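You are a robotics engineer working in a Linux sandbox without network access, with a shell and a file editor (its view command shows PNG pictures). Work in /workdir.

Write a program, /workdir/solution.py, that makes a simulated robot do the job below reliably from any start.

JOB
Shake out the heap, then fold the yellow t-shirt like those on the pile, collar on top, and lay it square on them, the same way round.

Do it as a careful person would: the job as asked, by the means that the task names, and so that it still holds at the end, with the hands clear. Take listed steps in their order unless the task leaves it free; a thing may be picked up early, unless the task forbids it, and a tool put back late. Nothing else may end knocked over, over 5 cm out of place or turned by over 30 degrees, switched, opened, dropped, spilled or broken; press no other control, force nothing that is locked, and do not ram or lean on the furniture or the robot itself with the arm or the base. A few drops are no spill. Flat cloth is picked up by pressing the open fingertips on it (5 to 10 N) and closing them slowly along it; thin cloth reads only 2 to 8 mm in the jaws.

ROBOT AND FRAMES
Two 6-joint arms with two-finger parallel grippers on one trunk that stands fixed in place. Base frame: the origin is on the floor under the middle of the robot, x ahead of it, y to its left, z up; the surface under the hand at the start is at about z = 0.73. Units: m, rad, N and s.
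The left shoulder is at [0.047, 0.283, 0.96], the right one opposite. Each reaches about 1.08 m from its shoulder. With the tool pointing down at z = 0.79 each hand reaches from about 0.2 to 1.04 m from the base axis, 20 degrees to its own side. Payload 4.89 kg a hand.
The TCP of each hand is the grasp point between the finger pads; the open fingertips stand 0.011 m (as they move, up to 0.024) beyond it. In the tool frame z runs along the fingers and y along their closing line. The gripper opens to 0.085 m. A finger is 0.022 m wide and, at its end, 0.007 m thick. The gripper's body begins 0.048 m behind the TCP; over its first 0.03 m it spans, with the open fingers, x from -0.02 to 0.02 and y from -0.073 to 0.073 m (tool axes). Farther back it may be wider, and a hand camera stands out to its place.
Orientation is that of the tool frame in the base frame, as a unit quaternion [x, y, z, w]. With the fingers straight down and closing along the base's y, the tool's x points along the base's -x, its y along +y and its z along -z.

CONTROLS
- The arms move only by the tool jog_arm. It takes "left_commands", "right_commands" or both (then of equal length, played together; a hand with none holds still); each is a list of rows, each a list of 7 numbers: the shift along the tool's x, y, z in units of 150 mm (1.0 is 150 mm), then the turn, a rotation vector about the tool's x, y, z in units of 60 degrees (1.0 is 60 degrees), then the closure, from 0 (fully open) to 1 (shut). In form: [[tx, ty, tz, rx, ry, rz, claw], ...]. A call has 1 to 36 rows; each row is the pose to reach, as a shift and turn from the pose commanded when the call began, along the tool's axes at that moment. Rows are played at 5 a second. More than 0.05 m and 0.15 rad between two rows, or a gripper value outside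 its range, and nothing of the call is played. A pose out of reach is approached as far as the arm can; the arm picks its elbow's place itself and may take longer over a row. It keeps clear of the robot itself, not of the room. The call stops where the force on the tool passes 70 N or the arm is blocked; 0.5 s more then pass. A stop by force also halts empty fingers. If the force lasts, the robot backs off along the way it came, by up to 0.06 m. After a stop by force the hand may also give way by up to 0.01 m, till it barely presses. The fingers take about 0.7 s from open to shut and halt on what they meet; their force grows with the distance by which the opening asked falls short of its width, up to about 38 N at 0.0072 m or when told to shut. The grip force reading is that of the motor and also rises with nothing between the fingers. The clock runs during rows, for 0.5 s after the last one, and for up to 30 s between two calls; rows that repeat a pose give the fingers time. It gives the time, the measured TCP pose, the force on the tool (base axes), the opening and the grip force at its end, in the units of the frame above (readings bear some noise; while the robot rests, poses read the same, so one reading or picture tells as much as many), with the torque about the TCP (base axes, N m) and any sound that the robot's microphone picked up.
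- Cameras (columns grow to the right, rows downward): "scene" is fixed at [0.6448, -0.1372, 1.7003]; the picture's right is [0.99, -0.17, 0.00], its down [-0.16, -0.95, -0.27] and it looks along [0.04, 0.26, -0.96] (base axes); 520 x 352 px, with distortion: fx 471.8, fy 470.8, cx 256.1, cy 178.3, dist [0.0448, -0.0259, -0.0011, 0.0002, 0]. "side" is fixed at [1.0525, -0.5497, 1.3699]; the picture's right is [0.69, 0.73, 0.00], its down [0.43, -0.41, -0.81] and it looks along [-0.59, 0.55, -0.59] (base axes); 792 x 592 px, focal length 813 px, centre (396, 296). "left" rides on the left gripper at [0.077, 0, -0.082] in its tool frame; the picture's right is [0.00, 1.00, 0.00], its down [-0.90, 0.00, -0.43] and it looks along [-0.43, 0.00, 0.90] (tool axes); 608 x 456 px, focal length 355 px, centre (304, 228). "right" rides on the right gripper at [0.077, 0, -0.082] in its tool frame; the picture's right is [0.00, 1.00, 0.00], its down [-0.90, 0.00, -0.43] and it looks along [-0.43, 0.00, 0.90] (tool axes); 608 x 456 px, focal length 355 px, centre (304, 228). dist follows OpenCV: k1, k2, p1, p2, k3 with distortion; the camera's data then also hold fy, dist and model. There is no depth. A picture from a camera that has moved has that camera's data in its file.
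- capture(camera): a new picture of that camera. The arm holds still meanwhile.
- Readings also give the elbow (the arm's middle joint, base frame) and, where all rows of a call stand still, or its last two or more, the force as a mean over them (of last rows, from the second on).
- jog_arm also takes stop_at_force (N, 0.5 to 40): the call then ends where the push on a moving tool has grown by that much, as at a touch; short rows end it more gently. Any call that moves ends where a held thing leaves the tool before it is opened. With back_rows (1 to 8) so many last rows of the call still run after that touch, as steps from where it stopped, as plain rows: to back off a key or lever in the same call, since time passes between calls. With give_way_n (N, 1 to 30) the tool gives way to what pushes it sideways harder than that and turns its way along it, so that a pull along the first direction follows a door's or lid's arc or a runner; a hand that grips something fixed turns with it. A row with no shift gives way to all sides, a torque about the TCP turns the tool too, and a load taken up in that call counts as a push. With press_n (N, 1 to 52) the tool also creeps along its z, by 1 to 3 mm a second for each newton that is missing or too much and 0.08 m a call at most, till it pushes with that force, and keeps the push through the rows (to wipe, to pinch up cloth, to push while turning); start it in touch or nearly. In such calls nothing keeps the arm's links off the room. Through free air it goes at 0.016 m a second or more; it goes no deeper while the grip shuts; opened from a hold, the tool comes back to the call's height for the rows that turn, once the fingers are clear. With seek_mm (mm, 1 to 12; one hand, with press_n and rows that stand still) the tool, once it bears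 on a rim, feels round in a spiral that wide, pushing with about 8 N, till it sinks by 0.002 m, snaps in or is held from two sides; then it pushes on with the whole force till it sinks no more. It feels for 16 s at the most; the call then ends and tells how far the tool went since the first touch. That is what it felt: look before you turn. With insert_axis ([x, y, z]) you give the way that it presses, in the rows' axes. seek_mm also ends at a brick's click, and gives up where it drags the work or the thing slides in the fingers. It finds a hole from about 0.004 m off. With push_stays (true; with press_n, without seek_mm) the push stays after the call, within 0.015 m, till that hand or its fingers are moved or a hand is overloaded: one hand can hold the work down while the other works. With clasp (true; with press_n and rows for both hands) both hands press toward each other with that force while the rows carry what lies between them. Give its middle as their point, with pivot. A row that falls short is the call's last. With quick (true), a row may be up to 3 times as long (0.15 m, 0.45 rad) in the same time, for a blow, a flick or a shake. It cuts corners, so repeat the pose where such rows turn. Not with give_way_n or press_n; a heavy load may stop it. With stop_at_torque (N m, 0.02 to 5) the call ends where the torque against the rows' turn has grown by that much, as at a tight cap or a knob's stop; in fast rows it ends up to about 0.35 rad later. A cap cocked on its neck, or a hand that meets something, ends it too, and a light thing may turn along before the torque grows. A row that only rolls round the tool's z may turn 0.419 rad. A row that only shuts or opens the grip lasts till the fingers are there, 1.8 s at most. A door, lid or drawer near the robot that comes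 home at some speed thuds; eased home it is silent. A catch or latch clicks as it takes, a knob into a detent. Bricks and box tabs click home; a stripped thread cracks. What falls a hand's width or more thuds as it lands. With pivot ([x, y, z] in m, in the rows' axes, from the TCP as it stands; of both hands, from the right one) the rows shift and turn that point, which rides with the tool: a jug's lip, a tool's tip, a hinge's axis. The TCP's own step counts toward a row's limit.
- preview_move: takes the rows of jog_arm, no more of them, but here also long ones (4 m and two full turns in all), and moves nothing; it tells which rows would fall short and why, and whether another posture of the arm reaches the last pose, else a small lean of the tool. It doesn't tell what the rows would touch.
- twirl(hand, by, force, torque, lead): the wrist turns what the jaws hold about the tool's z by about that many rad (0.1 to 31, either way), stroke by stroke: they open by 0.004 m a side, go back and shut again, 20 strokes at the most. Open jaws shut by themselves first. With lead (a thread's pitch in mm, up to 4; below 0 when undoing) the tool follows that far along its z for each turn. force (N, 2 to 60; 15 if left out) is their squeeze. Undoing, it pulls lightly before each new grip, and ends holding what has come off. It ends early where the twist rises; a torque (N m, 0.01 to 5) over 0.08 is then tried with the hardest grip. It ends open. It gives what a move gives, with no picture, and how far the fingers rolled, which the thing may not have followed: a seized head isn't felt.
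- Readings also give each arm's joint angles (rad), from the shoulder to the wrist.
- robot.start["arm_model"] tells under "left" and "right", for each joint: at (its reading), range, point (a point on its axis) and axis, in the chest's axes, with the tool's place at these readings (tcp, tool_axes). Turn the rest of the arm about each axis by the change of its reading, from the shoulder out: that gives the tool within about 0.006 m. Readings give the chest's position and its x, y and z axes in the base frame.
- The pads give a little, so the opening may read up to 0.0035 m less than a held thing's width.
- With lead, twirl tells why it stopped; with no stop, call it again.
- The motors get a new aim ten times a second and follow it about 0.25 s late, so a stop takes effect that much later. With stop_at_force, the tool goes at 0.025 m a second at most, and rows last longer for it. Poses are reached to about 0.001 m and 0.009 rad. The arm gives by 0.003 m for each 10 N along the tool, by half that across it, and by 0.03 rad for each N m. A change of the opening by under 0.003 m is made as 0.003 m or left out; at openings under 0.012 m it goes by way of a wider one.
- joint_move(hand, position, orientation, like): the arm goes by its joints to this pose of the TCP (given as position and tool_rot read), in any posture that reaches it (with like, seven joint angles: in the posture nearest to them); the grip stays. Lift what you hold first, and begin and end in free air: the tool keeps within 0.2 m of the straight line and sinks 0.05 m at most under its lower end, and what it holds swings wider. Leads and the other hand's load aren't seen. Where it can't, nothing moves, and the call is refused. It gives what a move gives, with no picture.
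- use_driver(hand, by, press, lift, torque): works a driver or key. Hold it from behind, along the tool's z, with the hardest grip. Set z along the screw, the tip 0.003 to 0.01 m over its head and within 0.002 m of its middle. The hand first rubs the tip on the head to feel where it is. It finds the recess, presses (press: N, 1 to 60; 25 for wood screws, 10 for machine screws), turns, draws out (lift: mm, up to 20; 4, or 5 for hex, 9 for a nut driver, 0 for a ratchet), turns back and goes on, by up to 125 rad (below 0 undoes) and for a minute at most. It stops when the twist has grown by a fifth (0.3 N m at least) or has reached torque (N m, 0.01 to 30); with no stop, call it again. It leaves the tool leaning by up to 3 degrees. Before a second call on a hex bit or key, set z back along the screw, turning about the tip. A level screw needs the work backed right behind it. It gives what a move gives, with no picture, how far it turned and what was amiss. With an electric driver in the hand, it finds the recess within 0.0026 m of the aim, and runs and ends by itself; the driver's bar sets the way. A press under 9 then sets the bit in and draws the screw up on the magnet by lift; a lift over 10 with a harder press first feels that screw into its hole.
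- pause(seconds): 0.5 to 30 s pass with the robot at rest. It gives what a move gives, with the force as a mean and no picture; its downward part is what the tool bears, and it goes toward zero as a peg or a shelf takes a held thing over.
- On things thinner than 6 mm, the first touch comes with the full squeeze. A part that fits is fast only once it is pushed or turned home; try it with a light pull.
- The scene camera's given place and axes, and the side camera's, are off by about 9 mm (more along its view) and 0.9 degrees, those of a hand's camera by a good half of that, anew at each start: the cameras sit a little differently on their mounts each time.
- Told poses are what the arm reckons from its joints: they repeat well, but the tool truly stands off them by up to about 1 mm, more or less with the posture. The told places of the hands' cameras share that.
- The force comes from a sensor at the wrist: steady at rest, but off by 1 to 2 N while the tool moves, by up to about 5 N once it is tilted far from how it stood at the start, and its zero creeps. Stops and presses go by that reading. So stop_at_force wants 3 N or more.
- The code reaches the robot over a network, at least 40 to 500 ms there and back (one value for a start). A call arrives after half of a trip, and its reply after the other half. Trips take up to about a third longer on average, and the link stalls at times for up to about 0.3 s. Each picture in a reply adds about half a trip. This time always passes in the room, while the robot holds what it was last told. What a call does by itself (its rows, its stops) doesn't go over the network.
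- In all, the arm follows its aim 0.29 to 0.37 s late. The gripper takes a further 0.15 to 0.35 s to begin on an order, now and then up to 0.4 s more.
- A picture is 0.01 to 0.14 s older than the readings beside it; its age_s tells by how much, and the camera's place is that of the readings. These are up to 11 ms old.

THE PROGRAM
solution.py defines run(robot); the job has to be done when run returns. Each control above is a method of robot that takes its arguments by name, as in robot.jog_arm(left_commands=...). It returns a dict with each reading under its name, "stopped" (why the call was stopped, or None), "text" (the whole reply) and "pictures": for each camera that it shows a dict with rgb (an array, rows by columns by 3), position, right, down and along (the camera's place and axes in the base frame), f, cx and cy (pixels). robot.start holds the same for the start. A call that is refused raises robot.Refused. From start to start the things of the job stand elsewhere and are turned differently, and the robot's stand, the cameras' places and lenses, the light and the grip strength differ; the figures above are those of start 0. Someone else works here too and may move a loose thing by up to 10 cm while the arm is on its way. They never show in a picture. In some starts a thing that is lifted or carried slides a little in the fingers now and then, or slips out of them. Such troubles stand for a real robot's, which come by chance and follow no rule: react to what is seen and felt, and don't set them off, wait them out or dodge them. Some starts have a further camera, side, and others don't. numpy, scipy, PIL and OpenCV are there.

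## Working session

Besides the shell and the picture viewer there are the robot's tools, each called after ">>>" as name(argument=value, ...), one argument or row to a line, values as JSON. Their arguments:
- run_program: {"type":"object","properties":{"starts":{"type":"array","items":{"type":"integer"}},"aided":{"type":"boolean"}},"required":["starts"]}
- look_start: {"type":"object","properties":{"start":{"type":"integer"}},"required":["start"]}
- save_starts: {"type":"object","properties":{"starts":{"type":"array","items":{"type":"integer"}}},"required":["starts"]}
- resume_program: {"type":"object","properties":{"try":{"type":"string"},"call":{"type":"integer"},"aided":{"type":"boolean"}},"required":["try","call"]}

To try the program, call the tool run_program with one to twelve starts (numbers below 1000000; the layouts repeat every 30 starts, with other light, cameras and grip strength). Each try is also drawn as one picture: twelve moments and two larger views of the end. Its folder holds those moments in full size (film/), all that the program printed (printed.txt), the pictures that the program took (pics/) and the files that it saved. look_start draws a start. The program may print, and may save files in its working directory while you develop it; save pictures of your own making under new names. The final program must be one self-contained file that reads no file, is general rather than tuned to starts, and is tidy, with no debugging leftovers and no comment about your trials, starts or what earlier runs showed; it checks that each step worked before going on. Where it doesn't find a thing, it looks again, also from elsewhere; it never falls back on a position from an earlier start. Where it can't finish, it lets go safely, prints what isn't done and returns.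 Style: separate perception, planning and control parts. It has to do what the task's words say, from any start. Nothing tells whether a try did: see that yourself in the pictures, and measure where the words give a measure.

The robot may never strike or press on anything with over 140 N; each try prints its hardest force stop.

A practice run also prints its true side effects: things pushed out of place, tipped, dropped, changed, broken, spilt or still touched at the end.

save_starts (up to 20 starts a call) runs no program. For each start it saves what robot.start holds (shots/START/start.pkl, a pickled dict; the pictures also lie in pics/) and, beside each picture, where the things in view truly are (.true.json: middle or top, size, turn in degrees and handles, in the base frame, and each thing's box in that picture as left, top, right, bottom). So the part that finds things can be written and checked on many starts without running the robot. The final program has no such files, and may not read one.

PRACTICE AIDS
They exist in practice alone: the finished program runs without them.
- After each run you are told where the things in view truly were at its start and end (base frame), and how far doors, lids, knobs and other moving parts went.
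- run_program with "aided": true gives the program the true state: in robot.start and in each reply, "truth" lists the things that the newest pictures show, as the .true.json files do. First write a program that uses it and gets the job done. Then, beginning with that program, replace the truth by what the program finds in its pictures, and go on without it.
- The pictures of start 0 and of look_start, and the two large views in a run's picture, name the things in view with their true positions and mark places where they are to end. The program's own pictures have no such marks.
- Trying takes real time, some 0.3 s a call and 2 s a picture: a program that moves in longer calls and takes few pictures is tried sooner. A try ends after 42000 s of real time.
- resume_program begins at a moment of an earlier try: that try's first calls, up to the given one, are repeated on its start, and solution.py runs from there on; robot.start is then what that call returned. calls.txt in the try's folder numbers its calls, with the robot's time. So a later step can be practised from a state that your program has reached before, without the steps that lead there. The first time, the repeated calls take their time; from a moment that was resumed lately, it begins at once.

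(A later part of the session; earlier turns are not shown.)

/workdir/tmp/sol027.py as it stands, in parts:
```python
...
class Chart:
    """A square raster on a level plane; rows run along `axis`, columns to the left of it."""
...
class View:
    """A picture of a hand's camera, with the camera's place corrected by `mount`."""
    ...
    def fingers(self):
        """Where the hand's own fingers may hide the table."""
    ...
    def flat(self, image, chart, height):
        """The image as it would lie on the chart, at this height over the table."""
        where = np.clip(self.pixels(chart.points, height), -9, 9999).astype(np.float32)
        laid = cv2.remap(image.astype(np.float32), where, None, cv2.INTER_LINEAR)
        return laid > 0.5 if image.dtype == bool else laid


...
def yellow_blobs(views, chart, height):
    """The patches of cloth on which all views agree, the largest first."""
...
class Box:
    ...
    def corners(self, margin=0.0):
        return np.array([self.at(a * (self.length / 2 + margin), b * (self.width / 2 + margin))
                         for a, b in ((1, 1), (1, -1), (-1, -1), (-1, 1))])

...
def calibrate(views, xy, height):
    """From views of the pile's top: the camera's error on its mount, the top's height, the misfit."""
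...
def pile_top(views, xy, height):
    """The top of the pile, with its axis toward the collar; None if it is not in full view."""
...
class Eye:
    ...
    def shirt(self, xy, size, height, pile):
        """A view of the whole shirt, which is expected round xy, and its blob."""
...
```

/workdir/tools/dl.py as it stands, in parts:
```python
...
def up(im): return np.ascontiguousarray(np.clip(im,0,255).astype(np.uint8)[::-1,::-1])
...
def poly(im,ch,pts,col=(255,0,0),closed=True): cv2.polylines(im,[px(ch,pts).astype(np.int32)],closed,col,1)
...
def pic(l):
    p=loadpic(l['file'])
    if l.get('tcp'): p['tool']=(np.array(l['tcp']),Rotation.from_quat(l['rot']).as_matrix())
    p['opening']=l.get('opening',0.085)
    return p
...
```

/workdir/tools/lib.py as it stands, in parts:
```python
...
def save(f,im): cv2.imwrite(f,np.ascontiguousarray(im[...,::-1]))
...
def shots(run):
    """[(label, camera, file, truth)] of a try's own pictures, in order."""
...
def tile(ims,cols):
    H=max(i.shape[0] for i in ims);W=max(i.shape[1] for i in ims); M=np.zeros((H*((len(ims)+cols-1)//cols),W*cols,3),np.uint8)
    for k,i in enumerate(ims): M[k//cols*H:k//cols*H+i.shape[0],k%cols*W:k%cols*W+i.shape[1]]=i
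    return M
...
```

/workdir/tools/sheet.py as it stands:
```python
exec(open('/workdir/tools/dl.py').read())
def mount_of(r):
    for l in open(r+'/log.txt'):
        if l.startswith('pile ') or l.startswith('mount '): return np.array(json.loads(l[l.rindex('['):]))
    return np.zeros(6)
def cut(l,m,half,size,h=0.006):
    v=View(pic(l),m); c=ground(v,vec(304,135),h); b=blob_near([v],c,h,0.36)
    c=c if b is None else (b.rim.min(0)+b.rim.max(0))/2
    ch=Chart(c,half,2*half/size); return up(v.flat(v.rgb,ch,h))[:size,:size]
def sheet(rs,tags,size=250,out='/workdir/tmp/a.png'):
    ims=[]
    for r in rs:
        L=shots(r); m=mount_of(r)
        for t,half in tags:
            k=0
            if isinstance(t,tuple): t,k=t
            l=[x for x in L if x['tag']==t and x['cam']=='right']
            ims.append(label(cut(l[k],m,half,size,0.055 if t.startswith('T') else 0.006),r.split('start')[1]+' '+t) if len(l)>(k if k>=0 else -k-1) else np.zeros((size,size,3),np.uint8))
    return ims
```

```bash
cd /workdir; cp tmp/sol027.py solution.py; r=$(ls -d runs/030*); cut -c1-230 $r/log.txt | tail -14; python3 - <<'E'
exec(open('/workdir/tools/sheet.py').read())
r=glob.glob('/workdir/runs/030*')[0]; L=shots(r); m=mount_of(r)
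for l in L[-3:]: print(l['tag'],shirt(l))
c=np.array(shirt(L[-3])['centre'][:2]); ch=Chart(c,0.26,0.0009)
save('/workdir/tmp/a.png',tile([up(View(pic(l),m).flat(View(pic(l),m).rgb,ch,0.008)) for l in (L[-3],L[-1])]+[pic(L[-2])['rgb']],3))
E
```

```text
#11 t=133.9 survey 14 rows 2s l[0.5, 0.601, 0.281, -0.597, 0.094, 0.008] f[-0.0, -0.0, 1.0] o0.0496 r[0.499, -0.08, 0.5, -0.004, -0.048, -0.0] f[0.0, -0.0, -0.0] o0.0853
#12 PIC 6 survey {"lies_open": 0.48, "top_z": 0.775}
table 0.295 0.09 [0.42, -0.18] [0.635, 0.0] 1.309 0.0
#13 t=136.5 F2 8 rows 2s l[0.5, 0.313, 0.28, -0.597, 0.096, 0.009] f[-0.0, -0.0, 1.0] o0.0496 r[0.584, -0.187, 0.366, -0.004, -0.148, -0.002] f[0.0, -0.0, 0.0] o0.0853
#14 PIC 7 F2 {"lies_open": 0.48, "top_z": 0.775}
strip [0.5828, -0.1926] -1.8354 0.4135 0.1711 0.0000 0.9274
#15 t=141.6 X 18 rows 4s l[0.471, -0.347, 0.042, -0.261, 0.299, 0.005] f[0.0, -1.0, 1.0] o0.0368 r[0.604, -0.38, 0.046, -0.264, -0.298, -0.001] f[1.0, -0.0, 0.0] o0.0357
#16 PIC 8 X {"lies_open": 0.48, "top_z": 0.775}
shift 0.004
#17 t=148.6 X 5 rows 66s r[0.605, -0.378, 0.004, -0.263, -0.295, 0.008] f[2.0, 1.0, 10.0] o0.0043 l[0.472, -0.347, 0.005, -0.261, 0.301, 0.005] f[-0.0, 2.0, 17.0] o0.0029
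#18 t=154.7 X 25 rows 61s r[0.719, -0.014, 0.089, -0.264, -0.149, -0.208] f[0.0, 0.0, -0.0] o0.0600 l[0.558, 0.035, 0.087, -0.265, 0.451, -0.209] f[0.0, -2.0, 2.0] o0.0603
#19 t=158.0 X 12 rows 5s l[0.5, 0.434, 0.28, -0.598, 0.1, 0.002] f[-0.0, -1.0, 1.0] o0.0505 r[0.629, -0.068, 0.328, 0.004, -0.148, 0.0] f[1.0, -0.0, -0.0] o0.0847
#20 PIC 9 X {"lies_open": 0.25, "top_z": 0.776}
packet [0.6048, -0.0878] -1.8689 0.2011 0.1730 0.0000
F2 {'name': 'yellow t-shirt', 'centre': [0.58, -0.2, 0.739], 'corners': [[0.451, -0.363, 0.735], [0.611, -0.403, 0.739], [0.707, -0.013, 0.733], [0.555, 0.024, 0.744]], 'top_z': 0.775, 'own_corners': [[0.588, -0.002, 0.752], [0.664, -0.019, 0.752], [0.558, -0.275, 0.767], [0.555, -0.271, 0.741]], 'lies_open': 0.48, 'neck': [0.526, -0.389, 0.732]}
X {'name': 'yellow t-shirt', 'centre': [0.58, -0.2, 0.739], 'corners': [[0.451, -0.363, 0.735], [0.611, -0.403, 0.739], [0.707, -0.013, 0.733], [0.555, 0.024, 0.744]], 'top_z': 0.775, 'own_corners': [[0.588, -0.002, 0.752], [0.664, -0.019, 0.752], [0.558, -0.275, 0.767], [0.555, -0.271, 0.741]], 'lies_open': 0.48, 'neck': [0.526, -0.389, 0.732]}
X {'name': 'yellow t-shirt', 'centre': [0.604, -0.094, 0.745], 'corners': [[0.491, -0.157, 0.737], [0.657, -0.207, 0.747], [0.706, -0.022, 0.731], [0.551, 0.03, 0.731]], 'top_z': 0.776, 'own_corners': [[0.593, 0.022, 0.758], [0.665, -0.024, 0.747], [0.634, -0.118, 0.741], [0.6, -0.103, 0.74]], 'lies_open': 0.25, 'neck': [0.623, 0.001, 0.743]}
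```

View /workdir/tmp/a.png

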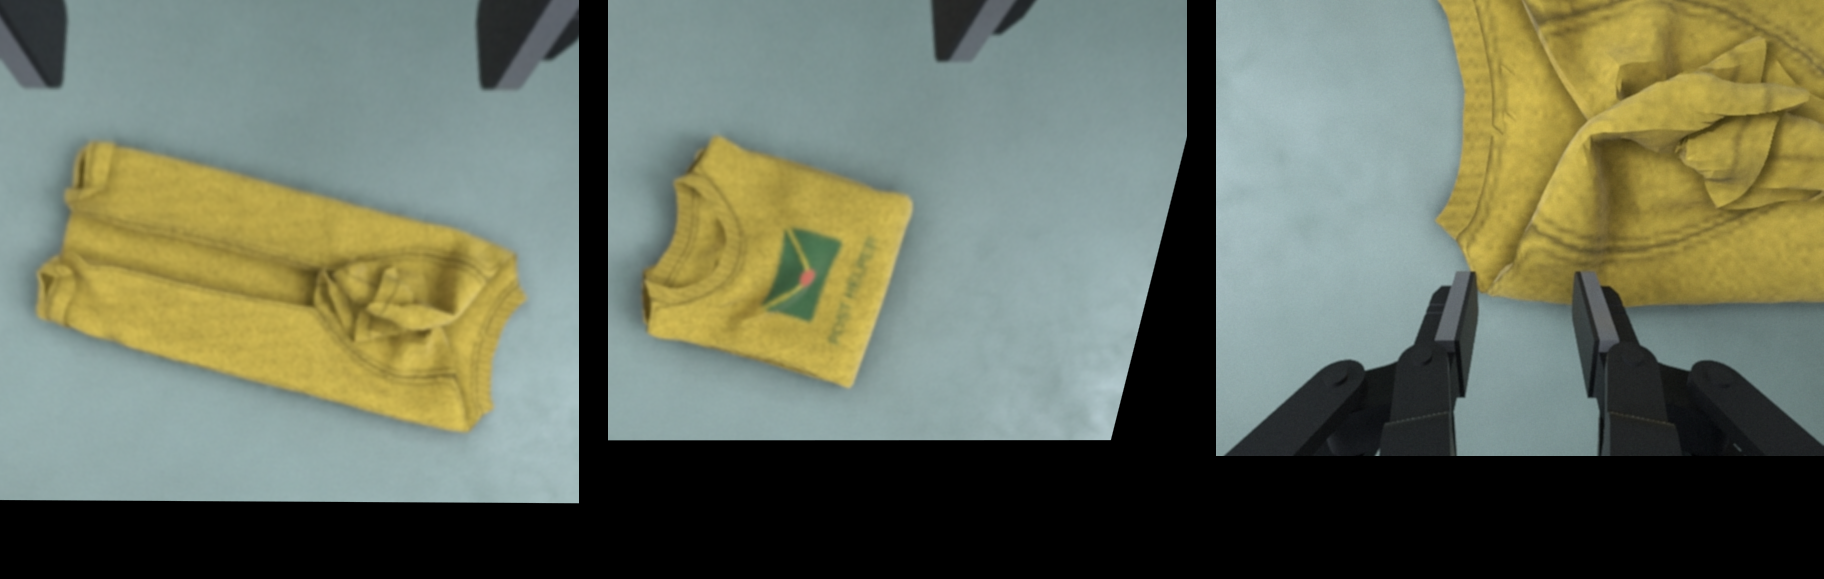

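```bash
cd /workdir; grep -h "^pile" runs/030*/log.txt; echo; for f in runs/02[0-6]*/log.txt; do echo $(dirname $f | sed 's/runs.//') $(grep -h "^pile" $f | head -1 | cut -d']' -f2 | cut -d'[' -f1); done; python3 - <<'E'
exec(open('/workdir/tools/sheet.py').read())
r=glob.glob('/workdir/runs/030*')[0]; L=shots(r); m=mount_of(r)
V=[View(pic(l)) for l in L[:5]]
b=[b for b in yellow_blobs([V[0]],Chart((0.7,-0.3),0.85,0.004),0.03) if b.fill>0.84 and 0.025<b.area<0.055 and b.centre[1]<-0.25][0]
views=V[1:5]+[V[0]]; m,h,mis=calibrate(views,b.centre,0.04); P=pile_top(views,b.centre,h); print(m,h,mis,P.length,P.width)
ch=Chart(P.centre,0.17,0.001,P.axis); ims=[]
for v in views:
    im=up(v.flat(v.rgb,ch,h-0.008)); poly(im,ch,P.corners()); ims.append(im)
for v in views:
    ims.append(up(np.dstack([v.flat(v.yellow,ch,h-0.008),v.flat(~v.fingers(),ch,h-0.008),v.flat(v.red,ch,h-0.008)])*255))
save('tmp/a.png',tile(ims,5))
E
```

```text
pile [0.4137, -0.6886] 0.0274 0.1837 0.1770 0.0424 [-0.0006, 0.0002, -0.005, -0.001, -0.0034, 0.0003]

020_start122 -0.3684 0.2167 0.1770 0.0428
020_start16 0.2534 0.2143 0.1798 0.0421
020_start18 -0.2367 0.2127 0.1766 0.0419
020_start2 -0.3662 0.2151 0.1767 0.0418
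020_start20 -0.2078 0.2141 0.1772 0.0427
020_start23 -0.0469 0.2133 0.1758 0.0427
020_start32 -0.3677 0.2156 0.1772 0.0418
020_start5 0.3169 0.2138 0.1786 0.0425
020_start62 -0.3643 0.2151 0.1767 0.0425
020_start7 -0.2559 0.2141 0.1773 0.0425
020_start8 -0.3769 0.2154 0.1769 0.0427
020_start92 -0.3634 0.2156 0.1769 0.0416
021_start30 0.2246 0.2141 0.1794 0.0423
021_start31 -0.2377 0.2097 0.1763 0.0426
021_start36 -0.4379 0.2136 0.1774 0.0419
021_start41 0.0182 0.2139 0.1770 0.0424
021_start43 0.5059 0.2134 0.1771 0.0432
021_start44 0.2354 0.2148 0.1773 0.0422
021_start45 -0.3532 0.2141 0.1755 0.0419
021_start49 0.3801 0.2144 0.1783 0.0423
021_start52 0.0313 0.2161 0.1792 0.0416
021_start54 0.3147 0.2148 0.1779 0.0429
021_start55 -0.2444 0.2142 0.1758 0.0421
021_start58 0.1069 0.2161 0.1790 0.0436
025_start3019 0.3793 0.2140 0.1777 0.0412
026_start3019 0.3835 0.2142 0.1778 0.0408
[-0.00064615  0.00024377 -0.00502923 -0.00104043 -0.00337946  0.00027426] 0.04238480614859841 0.26259967790730343 0.18368778736402297 0.17704983759038884
```

View /workdir/tmp/a.png

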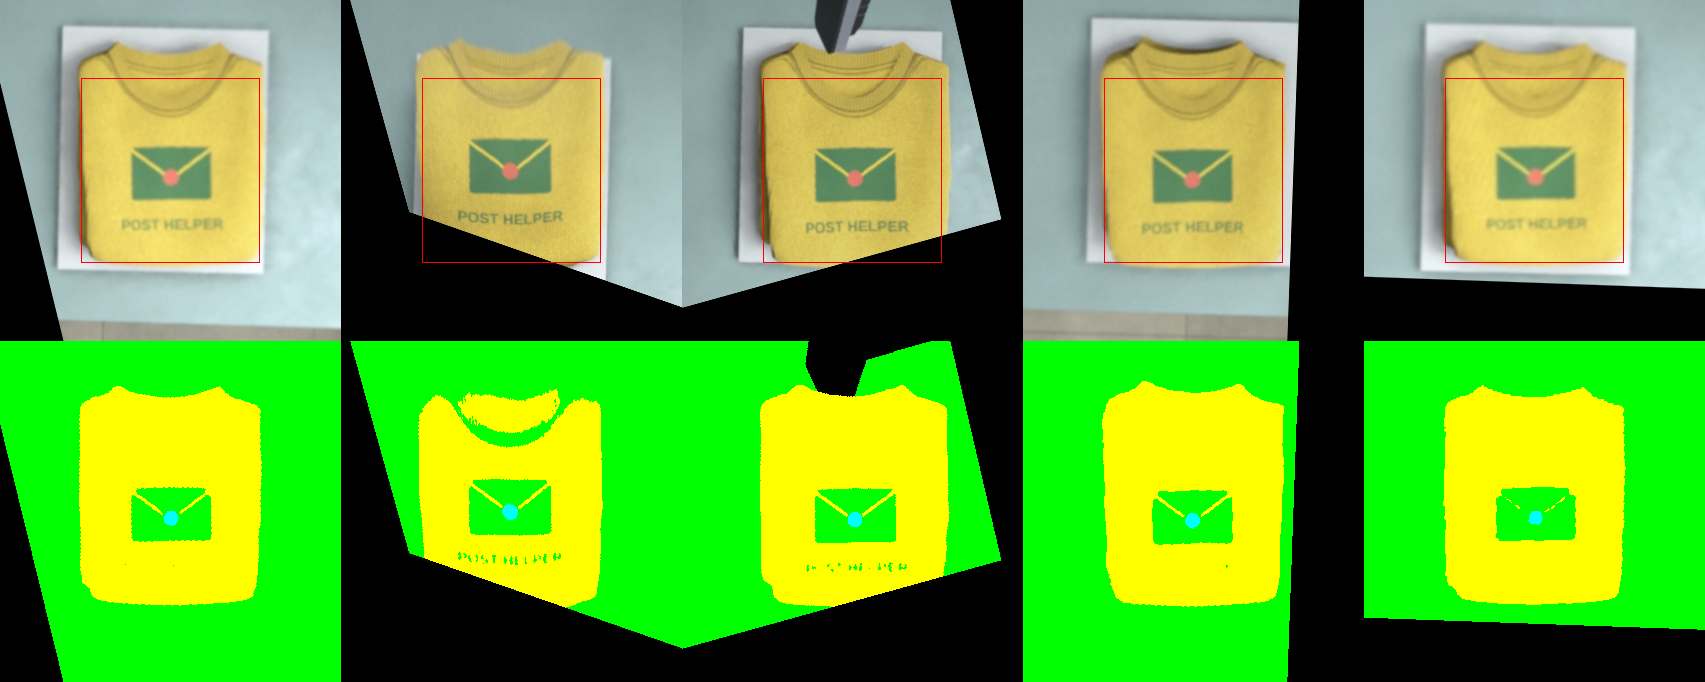

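```bash
cd /workdir; ls; ls src tools; wc -l src/*; cat tools/build.sh; cat tools/sheet.py
```

```text
dev
old
pics
runs
shots
solution.py
src
src013
src014
src015
src016
src017
src020
src021
src022
src024
src027
start0
tmp
tools
src:
a_geom.py
b_see.py
b_see2.py
c_arm.py
d_plan.py
e_control.py
f_job.py
z_dev.py
z_res.py
z_vars.py

tools:
build.sh
cases.py
dl.py
ed.py
fake.py
fin.py
lib.py
mont.py
sheet.py
synth.py
towfit.py
  110 src/a_geom.py
  138 src/b_see.py
  245 src/b_see2.py
  188 src/c_arm.py
  245 src/d_plan.py
  142 src/e_control.py
  245 src/f_job.py
   75 src/z_dev.py
    8 src/z_res.py
    1 src/z_vars.py
 1397 total
cd /workdir; cat src/a_geom.py src/b_see.py src/b_see2.py src/c_arm.py src/d_plan.py src/e_control.py src/f_job.py "$@" > solution.py
exec(open('/workdir/tools/dl.py').read())
def mount_of(r):
    for l in open(r+'/log.txt'):
        if l.startswith('pile ') or l.startswith('mount '): return np.array(json.loads(l[l.rindex('['):]))
    return np.zeros(6)
def cut(l,m,half,size,h=0.006):
    v=View(pic(l),m); c=ground(v,vec(304,135),h); b=blob_near([v],c,h,0.36)
    c=c if b is None else (b.rim.min(0)+b.rim.max(0))/2
    ch=Chart(c,half,2*half/size); return up(v.flat(v.rgb,ch,h))[:size,:size]
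def sheet(rs,tags,size=250,out='/workdir/tmp/a.png'):
    ims=[]
    for r in rs:
        L=shots(r); m=mount_of(r)
        for t,half in tags:
            k=0
            if isinstance(t,tuple): t,k=t
            l=[x for x in L if x['tag']==t and x['cam']=='right']
            ims.append(label(cut(l[k],m,half,size,0.055 if t.startswith('T') else 0.006),r.split('start')[1]+' '+t) if len(l)>(k if k>=0 else -k-1) else np.zeros((size,size,3),np.uint8))
    return ims
```

```bash
cd /workdir; cat solution.py | sed -n 1,620p
```

```text
"""Shakes out a heaped T-shirt, folds it and lays it on the pile of folded ones.

The right hand's camera measures the pile and the shirt. Both hands shake the heap, spread the shirt
face down, fold its sides in and its collar's end over. One hand then tows it by a corner onto the pile.
The parts below are geometry, perception, planning and control.
"""
import contextlib
import itertools
import math

import cv2
import numpy as np
from scipy import ndimage
from scipy.optimize import least_squares
from scipy.spatial.transform import Rotation

SIDES = ("left", "right")
OUTWARD = {"left": 1.0, "right": -1.0}
TABLE = 0.73
WIDE_OPEN = 0.085


class Trouble(Exception):
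    """A step cannot be done."""


class Mishap(Trouble):
    """A move went wrong, and a new look and another try may mend it."""


# ---------------------------------------------------------------- geometry
#
# A hand's pose is a row of eight numbers: the place of the fingertips (x, y, height of their
# lowest point over the table), yaw, pitch about the closing line, roll, the gap between the
# open fingers, and whether they are shut.

X, Y, H, YAW, PITCH, ROLL, GAP, SHUT = range(8)
FINGERS_DOWN = np.diag([-1.0, 1.0, -1.0])


def vec(*values):
    return np.array(values, float)


def length(v):
    return np.linalg.norm(v, axis=-1)


def unit(v):
    return v / np.maximum(length(v), 1e-9)[..., None]


def heading(v):
    return math.atan2(v[1], v[0])


def direction(angle):
    return vec(math.cos(angle), math.sin(angle))


def left_of(v):
    return vec(-v[1], v[0])


def wrap(angle):
    return (angle + math.pi) % (2 * math.pi) - math.pi


def pose(xy, height, yaw=0.0, pitch=0.0, roll=0.0, gap=WIDE_OPEN, shut=False):
    return vec(xy[0], xy[1], height, yaw, pitch, roll, gap, shut)


def tip_offset(rot, gap):
    """From the TCP to the place that a pose names."""
    ahead = 0.024 - 0.057 * (1 - np.sqrt(1 - ((gap / 2 - 0.006) / 0.057) ** 2))
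    offset = rot[..., 2] * np.asarray(ahead)[..., None]
    offset[..., 2] -= TABLE + 0.011 * abs(rot[..., 2, 0]) + (gap / 2 + 0.007) * abs(rot[..., 2, 1])
    return offset


def frames(poses):
    """TCP positions and tool rotations of poses."""
    angles = poses[..., [YAW, ROLL, PITCH]] * vec(1, 1, -1)
    rot = Rotation.from_euler("ZXY", angles.reshape(-1, 3)).as_matrix() @ FINGERS_DOWN
    rot = rot.reshape(poses.shape[:-1] + (3, 3))
    return poses[..., :3] - tip_offset(rot, poses[..., GAP]), rot


def pose_of(tcp, rot, like):
    """The pose of a measured tool frame, with the grip and the full turns of `like`."""
    yaw, roll, pitch = Rotation.from_matrix(rot @ FINGERS_DOWN).as_euler("ZXY")
    place = tcp + tip_offset(rot, like[GAP])
    return vec(*place, like[YAW] + wrap(yaw - like[YAW]), -pitch, roll, like[GAP], like[SHUT])


def subdivide(ways, step, turn):
    """Fills in poses so that no hand shifts or turns by more than this between two of them."""
    out = {side: [way[0]] for side, way in ways.items()}
    for i in range(1, len(next(iter(ways.values())))):
        legs = {side: way[i] - way[i - 1] for side, way in ways.items()}
        turns = [length(leg[YAW:GAP]) for leg in legs.values()]
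        shifts = [length(leg[:YAW]) for leg in legs.values()]
        count = max(1, math.ceil(max(max(shifts) / step, max(turns) / turn) - 1e-6))
        for side, leg in legs.items():
            for k in range(1, count + 1):
                between = ways[side][i - 1] + leg * k / count
                between[SHUT] = ways[side][i][SHUT]
                out[side].append(between)
    return {side: np.array(way) for side, way in out.items()}


# ---------------------------------------------------------------- perception: pictures

class Chart:
    """A square raster on a level plane; rows run along `axis`, columns to the left of it."""

    def __init__(self, centre, half, cell=0.002, axis=(1.0, 0.0)):
        self.centre, self.cell = np.asarray(centre[:2], float), cell
        self.axes = np.array([axis, left_of(axis)], float)
        self.middle = round(half / cell)
        self.points = self.place(np.moveaxis(np.indices((2 * self.middle + 1,) * 2), 0, -1))

    def place(self, cells):
        return self.centre + (cells - self.middle) * self.cell @ self.axes

    def cell_of(self, xy):
        return (xy - self.centre) @ self.axes.T / self.cell + self.middle


class View:
    """A picture of a hand's camera, with the camera's place corrected by `mount`."""

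    def __init__(self, picture, mount=np.zeros(6)):
        self.picture = picture
        self.rgb = cv2.GaussianBlur(picture["rgb"].astype(np.float32), (0, 0), 0.7)
        self.focal, self.middle = picture["f"], vec(picture["cx"], picture["cy"])
        self.remount(mount)
        red, green, blue = np.moveaxis(self.rgb, -1, 0)
        yellowness = (np.minimum(red, green) - blue) / (red + green + blue + 12)
        self.yellow = (yellowness > 0.16) & (green > 0.66 * red)
        paleness = (np.maximum(green, blue) + 4) / (red + 1)
        self.red = paleness < 0.85 * np.median(np.append(paleness[self.yellow], 0.85))

    def remount(self, mount):
        told = np.array([self.picture[name] for name in ("right", "down", "along")], float)
        self.position = self.picture["position"] + mount[:3] @ told
        self.axes = Rotation.from_rotvec(mount[3:]).as_matrix().T @ told

    def project(self, points):
        seen = (points - self.position) @ self.axes.T
        return self.middle + self.focal * seen[..., :2] / np.maximum(seen[..., 2:], 1e-3)

    def pixels(self, xy, height):
        return self.project(np.concatenate([xy, np.full(xy.shape[:-1] + (1,), TABLE + height)], -1))

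    def fingers(self):
        """Where the hand's own fingers may hide the table."""
        (tcp, rot), half = self.picture["tool"], self.picture["opening"] / 2
        further = (WIDE_OPEN / 2 - half) * 0.4
        mask = np.zeros(self.yellow.shape, np.uint8)
        for side in (-1, 1):
            for box in (((-0.011, 0.011), (half, half + 0.008), (-0.03, 0.011 + further)),
                        ((-0.02, 0.02), (half - 0.007, half + 0.033), (-0.07, further - 0.022))):
                corners = tcp + (np.array(list(itertools.product(*box))) * vec(1, side, 1)) @ rot.T
                cv2.fillConvexPoly(mask, cv2.convexHull(self.project(corners).astype(np.int32)), 1)
        return grow(mask, 10) & ~self.yellow

    def ray(self, pixel):
        return unit((pixel - self.middle) / self.focal @ self.axes[:2] + self.axes[2])

    def flat(self, image, chart, height):
        """The image as it would lie on the chart, at this height over the table."""
        where = np.clip(self.pixels(chart.points, height), -9, 9999).astype(np.float32)
        laid = cv2.remap(image.astype(np.float32), where, None, cv2.INTER_LINEAR)
        return laid > 0.5 if image.dtype == bool else laid


def disc(radius):
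    return cv2.getStructuringElement(cv2.MORPH_ELLIPSE, (2 * radius + 1,) * 2)


def grow(mask, radius):
    return cv2.dilate(mask.astype(np.uint8), disc(radius)) > 0


def shrink(mask, radius):
    return cv2.erode(mask.astype(np.uint8), disc(radius)) > 0


def parts(mask, least=1):
    """The connected parts of a mask, the largest first."""
    labels, _ = ndimage.label(mask)
    sizes = np.bincount(labels.ravel())[1:]
    return (labels == i + 1 for i in np.argsort(-sizes) if sizes[i] >= least)


def largest_parts(mask, count=1):
    return sum(itertools.islice(parts(mask), count), np.zeros(mask.shape, int)) > 0


def outline(mask, chart):
    contours, _ = cv2.findContours(mask.astype(np.uint8), cv2.RETR_EXTERNAL, cv2.CHAIN_APPROX_NONE)
    return chart.place(max(contours, key=len)[:, 0, ::-1].astype(float))


class Blob:
    """A patch of yellow cloth, laid out on a chart."""

    def __init__(self, mask, chart, whole=True):
        self.mask, self.chart, self.whole = mask, chart, whole
        self.points = chart.points[mask]
        self.centre = self.points.mean(0)
        self.area = len(self.points) * chart.cell ** 2
        self.rim = outline(mask, chart)
        _, (first, second), angle = cv2.minAreaRect((self.rim * 1000).astype(np.float32))
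        self.axis = direction(math.radians(angle + (90 if second > first else 0)))
        self.length, self.width = max(first, second) / 1000, min(first, second) / 1000
        self.fill = self.area / max(self.length * self.width, 1e-6)


def yellow_blobs(views, chart, height):
    """The patches of cloth on which all views agree, the largest first."""
    cloth, unseen = np.ones((2,) + chart.points.shape[:2], bool)
    for view in views:
        seen = view.flat(~view.fingers(), chart, height)
        cloth &= view.flat(view.yellow, chart, height) | ~seen
        unseen &= ~seen
    cloth = ndimage.binary_fill_holes(grow(shrink(cloth & ~unseen, 1), 1))
    return [Blob(part, chart, not (grow(part, 2) & unseen).any()) for part in parts(cloth, 0.004 / chart.cell ** 2)]


def blob_near(views, xy, height, half=0.4, cell=0.002):
    """The patch of cloth nearest to xy, or None."""
    blobs = yellow_blobs(views, Chart(xy, half, cell), height)
    return min(blobs, key=lambda blob: length(blob.centre - xy), default=None)


def outline_shift(view, blob, xy):
    """How far the outline round xy now lies from where the blob has it."""
    chart = Chart(xy, 0.09)
    seen = shrink(view.flat(~view.fingers(), chart, 0.005), 3)
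    cloth = view.flat(view.yellow, chart, 0.005)
    if not cloth.any():
        return math.inf
    from_edge = ndimage.distance_transform_edt(cloth) + ndimage.distance_transform_edt(~cloth)
    cells = tuple(chart.cell_of(blob.rim[length(blob.rim - xy) < 0.06]).round().astype(int).T)
    shifts = from_edge[cells][seen[cells]] * chart.cell
    return float(np.percentile(shifts, 70)) if len(shifts) > 10 else 0.0


# ---------------------------------------------------------------- perception: the pile and the table

class Box:
    """A rectangle on the table: middle, direction of its length, length, width and height."""

    def __init__(self, centre, axis, size, height=0.0):
        self.centre, self.axis, self.height = centre, axis, height
        self.length, self.width = size
        self.across = left_of(axis)

    def at(self, along, across=0.0):
        return self.centre + along * self.axis + across * self.across

    def local(self, points):
        return (points - self.centre) @ np.array([self.axis, self.across]).T

    def corners(self, margin=0.0):
        return np.array([self.at(a * (self.length / 2 + margin), b * (self.width / 2 + margin))
                         for a, b in ((1, 1), (1, -1), (-1, -1), (-1, 1))])

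    def distance(self, points):
        """How far the points lie outside; below zero inside."""
        return (abs(self.local(points)) - vec(self.length, self.width) / 2).max(-1)

    def placed(self, spot, xy, angle):
        """The box turned to this heading, with its own point `spot` at xy."""
        axis = direction(angle)
        return Box(xy - spot[0] * axis - spot[1] * left_of(axis), axis, (self.length, self.width), self.height)


def tint(rgb):
    """Red against green and blue, whatever the light's strength."""
    return np.ascontiguousarray(rgb[..., 0] / (rgb.sum(-1) + 10), np.float32)


def track_pattern(views, xy, height):
    """Finds the pattern that the first view shows round xy in each view; gives pixels and scores."""
    small, large = Chart(xy, 0.05, 0.001), Chart(xy, 0.085, 0.001)
    pattern = tint(views[0].flat(views[0].rgb, small, height))
    pixels, scores = [], []
    for view in views:
        match = cv2.matchTemplate(tint(view.flat(view.rgb, large, height)), pattern, cv2.TM_CCOEFF_NORMED)
        peak = match > match.max() - 0.03
        cell = vec(*ndimage.center_of_mass((match - match.max() + 0.03) * peak))
        pixels.append(view.pixels(large.place(cell + small.middle), height))
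        scores.append(match.max())
    return np.array(pixels), np.array(scores)


def calibrate(views, xy, height):
    """From views of the pile's top: the camera's error on its mount, the top's height, the misfit."""
    mount, spread = np.zeros(6), vec(0.005, 0.005, 0.005, 0.008, 0.008, 0.008)

    def misfit(guess):
        for view in views:
            view.remount(guess[:6])
        seen = np.array([view.project(guess[6:]) for view in views])
        return np.concatenate([(seen - pixels)[scores > 0.6].ravel() / 0.4, guess[:6] / spread])

    for _ in range(3):
        pixels, scores = track_pattern(views, xy, height)
        fit = least_squares(misfit, vec(*mount, *xy, TABLE + height), x_scale=0.01)
        worst = 0.4 * abs(misfit(fit.x)[:-6]).max() if (scores > 0.6).sum() >= 4 else math.inf
        mount, xy, height = fit.x[:6], fit.x[6:8], float(np.clip(fit.x[8] - TABLE, 0, 0.2))
    return mount, height, worst


def straight_sides(rim, axis):
    """The rectangle through the middle stretches of an outline's sides, its length along about `axis`."""
    turn = math.radians(cv2.minAreaRect((rim * 1000).astype(np.float32))[2]) - heading(axis)
    box = Box(rim.mean(0), direction(heading(axis) + wrap(4 * turn) / 4), (0, 0))
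    for _ in range(3):
        local = box.local(rim)
        low, high = local.min(0), local.max(0)
        local -= (low + high) / 2
        tilts, edges = [], np.zeros((2, 2))
        for normal, (end, sign) in itertools.product((0, 1), enumerate((-1, 1))):
            middle = abs(local[:, 1 - normal]) < 0.36 * (high - low)[1 - normal]
            side = local[middle & (sign * local[:, normal] > 0)]
            side = side[abs(side[:, normal] - np.median(side[:, normal])) < 0.15 * (high - low).min()]
            edges[normal, end] = sign * np.percentile(sign * side[:, normal], 60 if normal else 80)
            tilts.append(np.polyfit(side[:, 1 - normal], side[:, normal], 1)[0] * (1 if normal else -1))
        turn = math.atan(np.dot(tilts, (0.15, 0.15, 0.35, 0.35)))
        centre = box.at(*((low + high) / 2 + edges.mean(1)))
        box = Box(centre, direction(heading(box.axis) + turn), edges[:, 1] - edges[:, 0])
    return box


def seam_strength(view, centre, axis, height):
    """How much stitching shows on the yellow cloth in a collar-sized field."""
    chart = Chart(centre, 0.05, 0.001, axis)
    shade = np.log(view.flat(view.rgb, chart, height)[..., 1] + 5)
    cloth = shrink(view.flat(view.yellow, chart, height), 6) & (abs(np.arange(101) - 50) < 18)[:, None]
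    grooves = cv2.GaussianBlur(shade, (0, 0), 5) - cv2.GaussianBlur(shade, (0, 0), 1.2)
    return float(np.percentile(grooves[cloth], 95)) if cloth.sum() > 300 else 0.0


def collar_first(box, view):
    """The box turned so that its axis points to the end where the collar shows."""
    ends = [seam_strength(view, box.at(sign * (box.length / 2 - 0.02)), box.axis, box.height) for sign in (1, -1)]
    return box.placed((0, 0), box.centre, heading(box.axis) + math.pi * (ends[1] > ends[0]))


def pile_top(views, xy, height):
    """The top of the pile, with its axis toward the collar; None if it is not in full view."""
    blob = blob_near(views, xy, height - 0.008, 0.25, 0.001)
    if blob is None or not blob.whole or blob.fill < 0.84:
        return None
    box = straight_sides(blob.rim, blob.axis)
    box.height = height
    return collar_first(box, views[0])


def table_top(views, beside):
    """The outline of the surface that has the colour found round the box `beside`."""
    chart = Chart((0.7, -0.3), 0.9, 0.005)
    gap = beside.distance(chart.points)
    top = np.zeros(gap.shape, bool)
    for view in views:
        rgb, seen = view.flat(view.rgb, chart, 0), view.flat(~view.fingers(), chart, 0)
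        hue = rgb / (rgb.sum(-1, keepdims=True) + 1)
        known = seen & (shrink(top, 4) | ((gap > 0.06) & (gap < 0.1))) & ~view.flat(view.yellow, chart, 0)
        if known.sum() > 50:
            top |= seen & (length(hue - np.median(hue[known], 0)) < 0.017)
    top = grow(largest_parts(shrink(top, 3)), 3)
    return cv2.convexHull(outline(top, chart).astype(np.float32))[:, 0]


# ---------------------------------------------------------------- perception: the shirt

def farthest_ends(blob):
    """The two corners of a heap that lie farthest apart, each with the way into the cloth from it."""
    hull = cv2.convexHull(blob.rim.astype(np.float32))[:, 0].astype(float)
    apart = length(hull[:, None] - hull)
    tips = hull[list(np.unravel_index(apart.argmax(), apart.shape))]
    return [(tip, unit(blob.points[length(blob.points - tip) < 0.04].mean(0) - tip)) for tip in tips]


def find_hem(blob, outward):
    """The ends of the straight edge that faces about this way, its left one first; or None."""
    best = None
    for angle in np.radians(np.arange(-40, 41, 1.0)):
        normal = direction(heading(outward) + angle)
        depth = blob.rim @ normal
        edge = blob.rim[depth > depth.max() - 0.012]
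        if best is None or len(edge) > len(best[0]):
            best = (edge, normal)
    edge, normal = best
    slope = np.polyfit(edge @ left_of(normal), edge @ normal, 1)[0]
    hem = Box(edge.mean(0), direction(heading(normal) - math.atan(slope)), (0, 0))
    rim = hem.local(blob.rim)
    near = rim[rim[:, 0] > -0.035]
    ends = []
    for sign in (1, -1):
        across = np.percentile(sign * near[:, 1], 97) * sign
        ends.append(hem.at(np.percentile(near[abs(near[:, 1] - across) < 0.035, 0], 90), across))
    return np.array(ends) if 0.26 < length(ends[0] - ends[1]) < 0.38 else None


def extent(box, blob, along, sign, band=0.012):
    """How far the cloth reaches to one side of the box's axis, at this place along it."""
    points = box.local(blob.rim)
    across = sign * points[abs(points[:, 0] - along) < band, 1]
    return float(np.median(across[across > across.max() - 0.03])) if len(across) else 0.0


def spread_shirt(blob, hem):
    """The body of a shirt that lies open, as a box whose axis runs from the hem to the collar."""
    foot, width = hem.mean(0), length(hem[0] - hem[1])
    box = Box(foot, left_of(unit(hem[0] - hem[1])), (0, 0))
    top = np.percentile(box.local(blob.rim)[:, 0], 96)
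    stations = np.array([0.04, 0.1, 0.16, top - 0.04, top - 0.025])
    middles = [(extent(box, blob, u, 1, 0.004) - extent(box, blob, u, -1, 0.004)) / 2 for u in stations]
    slope, offset = np.polyfit(stations, middles, 1)
    return Box(box.at(top / 2, offset + slope * top / 2), direction(heading(box.axis) + math.atan(slope)), (top, width))


def lies_open(shirt, blob):
    """Whether the shirt's body shows in its full length and width."""
    return shirt.length > 1.17 * shirt.width and blob.area > 0.96 * shirt.length * shirt.width


def sleeve_reach(shirt, blob, sign):
    """How far the cloth of one side stands out beyond the body."""
    return (sign * shirt.local(blob.rim)[:, 1]).max() - shirt.width / 2


def follow(box, before, after, sign):
    """The box moved as that side of the outline, which is to have kept its shape, has moved."""
    old, new = box.local(before.rim), box.local(after.rim)
    local = old[sign * old[:, 1] > 0.03][::4]
    ends = [(rim[:, 0].min() + rim[:, 0].max()) / 2 for rim in (old, new)]
    sides = [sign * (sign * rim[abs(rim[:, 0] - end + 0.1) < 0.02, 1]).max(initial=-1)
             for rim, end in zip((old, new), ends)]
    box = box.placed((0, 0), box.at(ends[1] - ends[0], sides[1] - sides[0]), heading(box.axis))
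    for _ in range(20):
        gaps = length((box.centre + local @ np.array([box.axis, box.across]))[:, None] - after.rim)
        good = gaps.min(1) <= np.percentile(gaps.min(1), 85)
        a, b = local[good], after.rim[gaps.argmin(1)[good]]
        (c, s), (t, d) = (a - a.mean(0)).T @ (b - b.mean(0))
        box = box.placed(a.mean(0), b.mean(0), math.atan2(s - t, c + d))
    return box


def shoulder(strip, blob, sign, inset):
    """The point of the strip's end, in its frame, that lies this far in from the shoulder's corner."""
    rim = strip.local(blob.rim) * vec(1, sign)
    corner = rim[(rim @ direction(1.0)).argmax()]
    across = rim[abs(rim[:, 0] - corner[0] + 0.022) < 0.004, 1].max() - inset
    return vec(rim[abs(rim[:, 1] - across) < 0.004, 0].max(), sign * across)


def chest_print(view, xy, axis, height):
    """The print nearest to xy as a box with about this axis, and the place of its red dot; or None."""
    chart = Chart(xy, 0.24, 0.001)
    cloth, red = (view.flat(mask, chart, height) for mask in (view.yellow, view.red))
    ink = shrink(grow(ndimage.binary_fill_holes(cloth) & ~cloth, 4), 4)
    prints = [(straight_sides(outline(part, chart), axis), chart.points[part & red].mean(0))
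              for part in parts(ink, 1500) if (part & red).sum() > 15]
    return min(prints, key=lambda found: length(found[1] - xy), default=None)


def dot_bearing(view, grip, distance, expected):
    """The heading from a held point to the print's red dot, this far from it on the cloth; or None."""
    bearings = []
    for dot in parts(view.red, 40):
        ray, offset = view.ray(vec(*ndimage.center_of_mass(dot))[::-1]), grip - view.position
        depth = ray @ offset + math.sqrt(max(0.0, (ray @ offset) ** 2 - offset @ offset + distance ** 2))
        if 0.007 < max(dot.any(0).sum(), dot.any(1).sum()) * depth / view.focal < 0.024:
            bearings.append(wrap(heading(depth * ray - offset) - expected))
    nearest = min(bearings, key=abs, default=math.pi)
    return expected + nearest if abs(nearest) < 0.55 else None


def is_neat(packet, blob, pile):
    """Whether a folded shirt is about square and of the pile's size."""
    return blob.fill > 0.8 and max(abs(packet.length - pile.length), abs(packet.width - pile.width)) < 0.04


def off_square(packet, pile):
    """How far the packet's worst corner lies from where it would be if it lay square on the pile."""
    square = packet.placed((0, 0), pile.centre, heading(pile.axis))
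    return abs(pile.local(packet.corners()) - pile.local(square.corners())).max()


# ---------------------------------------------------------------- planning: the arms' postures

SHOULDERS = {"left": vec(0.06, 0.42, 0.96), "right": vec(0.06, -0.42, 0.96)}  # where each arm swings and lifts
UPPER_ARM, FOREARM = 0.425, 0.392
LINK_RADII = vec(0.06, 0.06, 0.045, 0.042, 0.042, 0.043, 0.02, 0.016, 0.022)
ARM_GAP = 0.04
PITCHES = np.arange(-1.2, 1.21, 0.15)


def skeleton(side, poses):
    """The links as line pieces (start, end), and how far the poses stay inside the arm's limits."""
    tcp, rot = frames(poses)
    x, y, z = rot[..., 0], rot[..., 1], rot[..., 2]
    up = vec(0, 0, 1)
    shoulder = SHOULDERS[side]
    hand_joint = tcp - 0.242 * z
    offset = hand_joint - shoulder
    radius = np.maximum(length(offset[..., :2]), 0.135)
    swing = np.arctan2(offset[..., 1], offset[..., 0]) + OUTWARD[side] * np.arcsin(0.134 / radius)
    ahead = np.stack([np.cos(swing), np.sin(swing), 0 * swing], -1)
    left = np.cross(up, ahead)
    inner = -OUTWARD[side] * left
    axis = np.cross(z, left)
    clear_of_singularity = length(axis)
    axis = unit(axis)
    wrist_outer = hand_joint - 0.1 * axis
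    wrist = wrist_outer - 0.127 * inner
    out, rise = ((wrist - shoulder) * ahead).sum(-1), wrist[..., 2] - shoulder[2]
    span = np.maximum(np.hypot(out, rise), 1e-6)
    bend = np.clip((UPPER_ARM ** 2 + span ** 2 - FOREARM ** 2) / (2 * UPPER_ARM * span), -1, 1)
    lift = (np.arctan2(rise, out) + np.arccos(bend))[..., None]
    elbow = shoulder + UPPER_ARM * (np.cos(lift) * ahead + np.sin(lift) * up)
    links = [(shoulder + 0.138 * inner, elbow + 0.138 * inner), (elbow + 0.16 * inner, elbow),
             (elbow, wrist), (wrist - 0.02 * inner, wrist_outer),
             (wrist_outer - 0.02 * axis, hand_joint), (hand_joint - 0.025 * z, tcp - 0.085 * z),
             (tcp - 0.075 * z - 0.055 * y, tcp - 0.075 * z + 0.055 * y),
             (tcp - 0.05 * z, tcp + 0.012 * z),
             (tcp - 0.1 * z + 0.04 * x, tcp - 0.095 * z + 0.08 * x)]
    starts, ends = (np.stack([link[i] for link in links], -2) for i in (0, 1))
    last_joint = np.arctan2((np.cross(-axis, x) * z).sum(-1), (-axis * x).sum(-1))
    last_joint += 2 * math.pi * np.round((swing - poses[..., YAW] - last_joint) / (2 * math.pi))
    over_table = np.minimum(starts[..., 2], ends[..., 2]) - LINK_RADII - TABLE
    before_chest = np.maximum(ends[..., 0] - 0.19, abs(ends[..., 1]) - 0.55) - LINK_RADII
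    limits = [0.805 - span, span - 0.22, radius - 0.2, 0.2 * (2.95 - abs(last_joint)), before_chest[..., 2:].min(-1),
              0.2 * (clear_of_singularity - 0.35), np.delete(over_table, -2, -1).min(-1) - 0.004]
    return starts, ends, np.min(limits, 0)


def arm_gap(left, right):
    """The least distance between the two arms' links, less the gap that they are to keep."""
    a, b = left[0][..., :, None, :], right[0][..., None, :, :]
    da, db, r = left[1][..., :, None, :] - a, right[1][..., None, :, :] - b, a - b
    aa, bb, ab = (da * da).sum(-1), (db * db).sum(-1), (da * db).sum(-1)
    ar, br = (da * r).sum(-1), (db * r).sum(-1)
    s = np.clip((ab * br - ar * bb) / np.maximum(aa * bb - ab * ab, 1e-12), 0, 1)
    t = np.clip((ab * s + br) / bb, 0, 1)
    s = np.clip((ab * t - ar) / aa, 0, 1)
    gaps = length(r + s[..., None] * da - t[..., None] * db) - LINK_RADII[:, None] - LINK_RADII
    return gaps.min((-1, -2)) - ARM_GAP


def leeway(ways):
    """By how much (m) both arms keep inside their limits and clear of each other along these ways."""
    fine = subdivide(ways, 0.05, 0.2)
    left, right = (skeleton(side, fine[side][1:]) for side in SIDES)
    return min(left[2].min(), right[2].min(), arm_gap(left, right).min())


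def parked(side, y=0.0):
    """A waiting pose out of the way of work that goes on round this y."""
    out = OUTWARD[side]
    return pose((0.5, out * max(0.3, out * y + 0.5)), 0.28, -out * 0.6, 0.1, gap=0.05)


def drawn_in(side, way):
    """The way, drawn toward the shoulder between its ends where it would overstretch the arm."""
    inward = np.zeros(way.shape)
    inward[1:-1, :H] = unit(SHOULDERS[side][:2] - way[1:-1, :H])
    options = way + np.arange(0, 0.11, 0.01)[:, None, None] * inward
    return options[np.minimum(skeleton(side, options)[2], 0.005).argmax(0), np.arange(len(way))]


def plan_travel(now, goals):
    """Ways for both empty hands to their goals: together or, where they would meet, in turn."""
    goals = {**now, **goals}
    rest = {side: parked(side, (now[side][Y] + goals[side][Y]) / 2) for side in SIDES}
    middles = [[]] + [[{**now, side: goals[side]}] for side in SIDES]
    for side, other in (SIDES, SIDES[::-1]):
        middles.append([{side: rest[side], other: goals[other]}])
        middles.append([{**now, side: rest[side]}, {side: rest[side], other: goals[other]}])
    middles.append([rest])
    options = []
    for middle in middles:
        ways = {side: np.array([stop[side] for stop in [now, *middle, goals]]) for side in SIDES}
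        ways = {side: drawn_in(side, way) for side, way in subdivide(ways, 0.085, 0.25).items()}
        options.append((leeway(ways), ways))
        at_ends = min(leeway({s: w[[i, i]] for s, w in ways.items()}) for i in (0, -1))
        if options[-1][0] >= min(0.0, at_ends - 0.003):
            break
    margin, ways = max(options, key=lambda option: option[0])
    if margin < -0.025:
        raise Trouble("the arms have no clear way")
    return {side: way[1:] for side, way in ways.items()}


def posture_options(side, way, either_way):
    """The way at every pitch, with the hand facing as given or either way round; and each pose's price."""
    for half_turns in range(-2, 3, 1 if either_way else 2):
        sign = -1.0 if half_turns % 2 else 1.0
        poses = np.repeat(way[:, None], len(PITCHES), 1)
        poses[..., YAW] += half_turns * math.pi
        poses[..., ROLL] *= sign
        poses[..., PITCH] = PITCHES
        links = skeleton(side, poses)
        if abs(poses[..., YAW]).max() < 4.5 and links[2].max(1).min() > -0.04:
            yield poses, links, (PITCHES - sign * way[:, PITCH, None]) ** 2 + shortfall_price(links[2])


def shortfall_price(margin):
    return 12 * np.maximum(0.02 - margin, 0) + 300 * np.maximum(-margin, 0)


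def cheapest_chain(prices, steps, weights):
    """The cheapest sequence of states, given each one's price and the weighted price of changing."""
    total, links = prices[0], []
```

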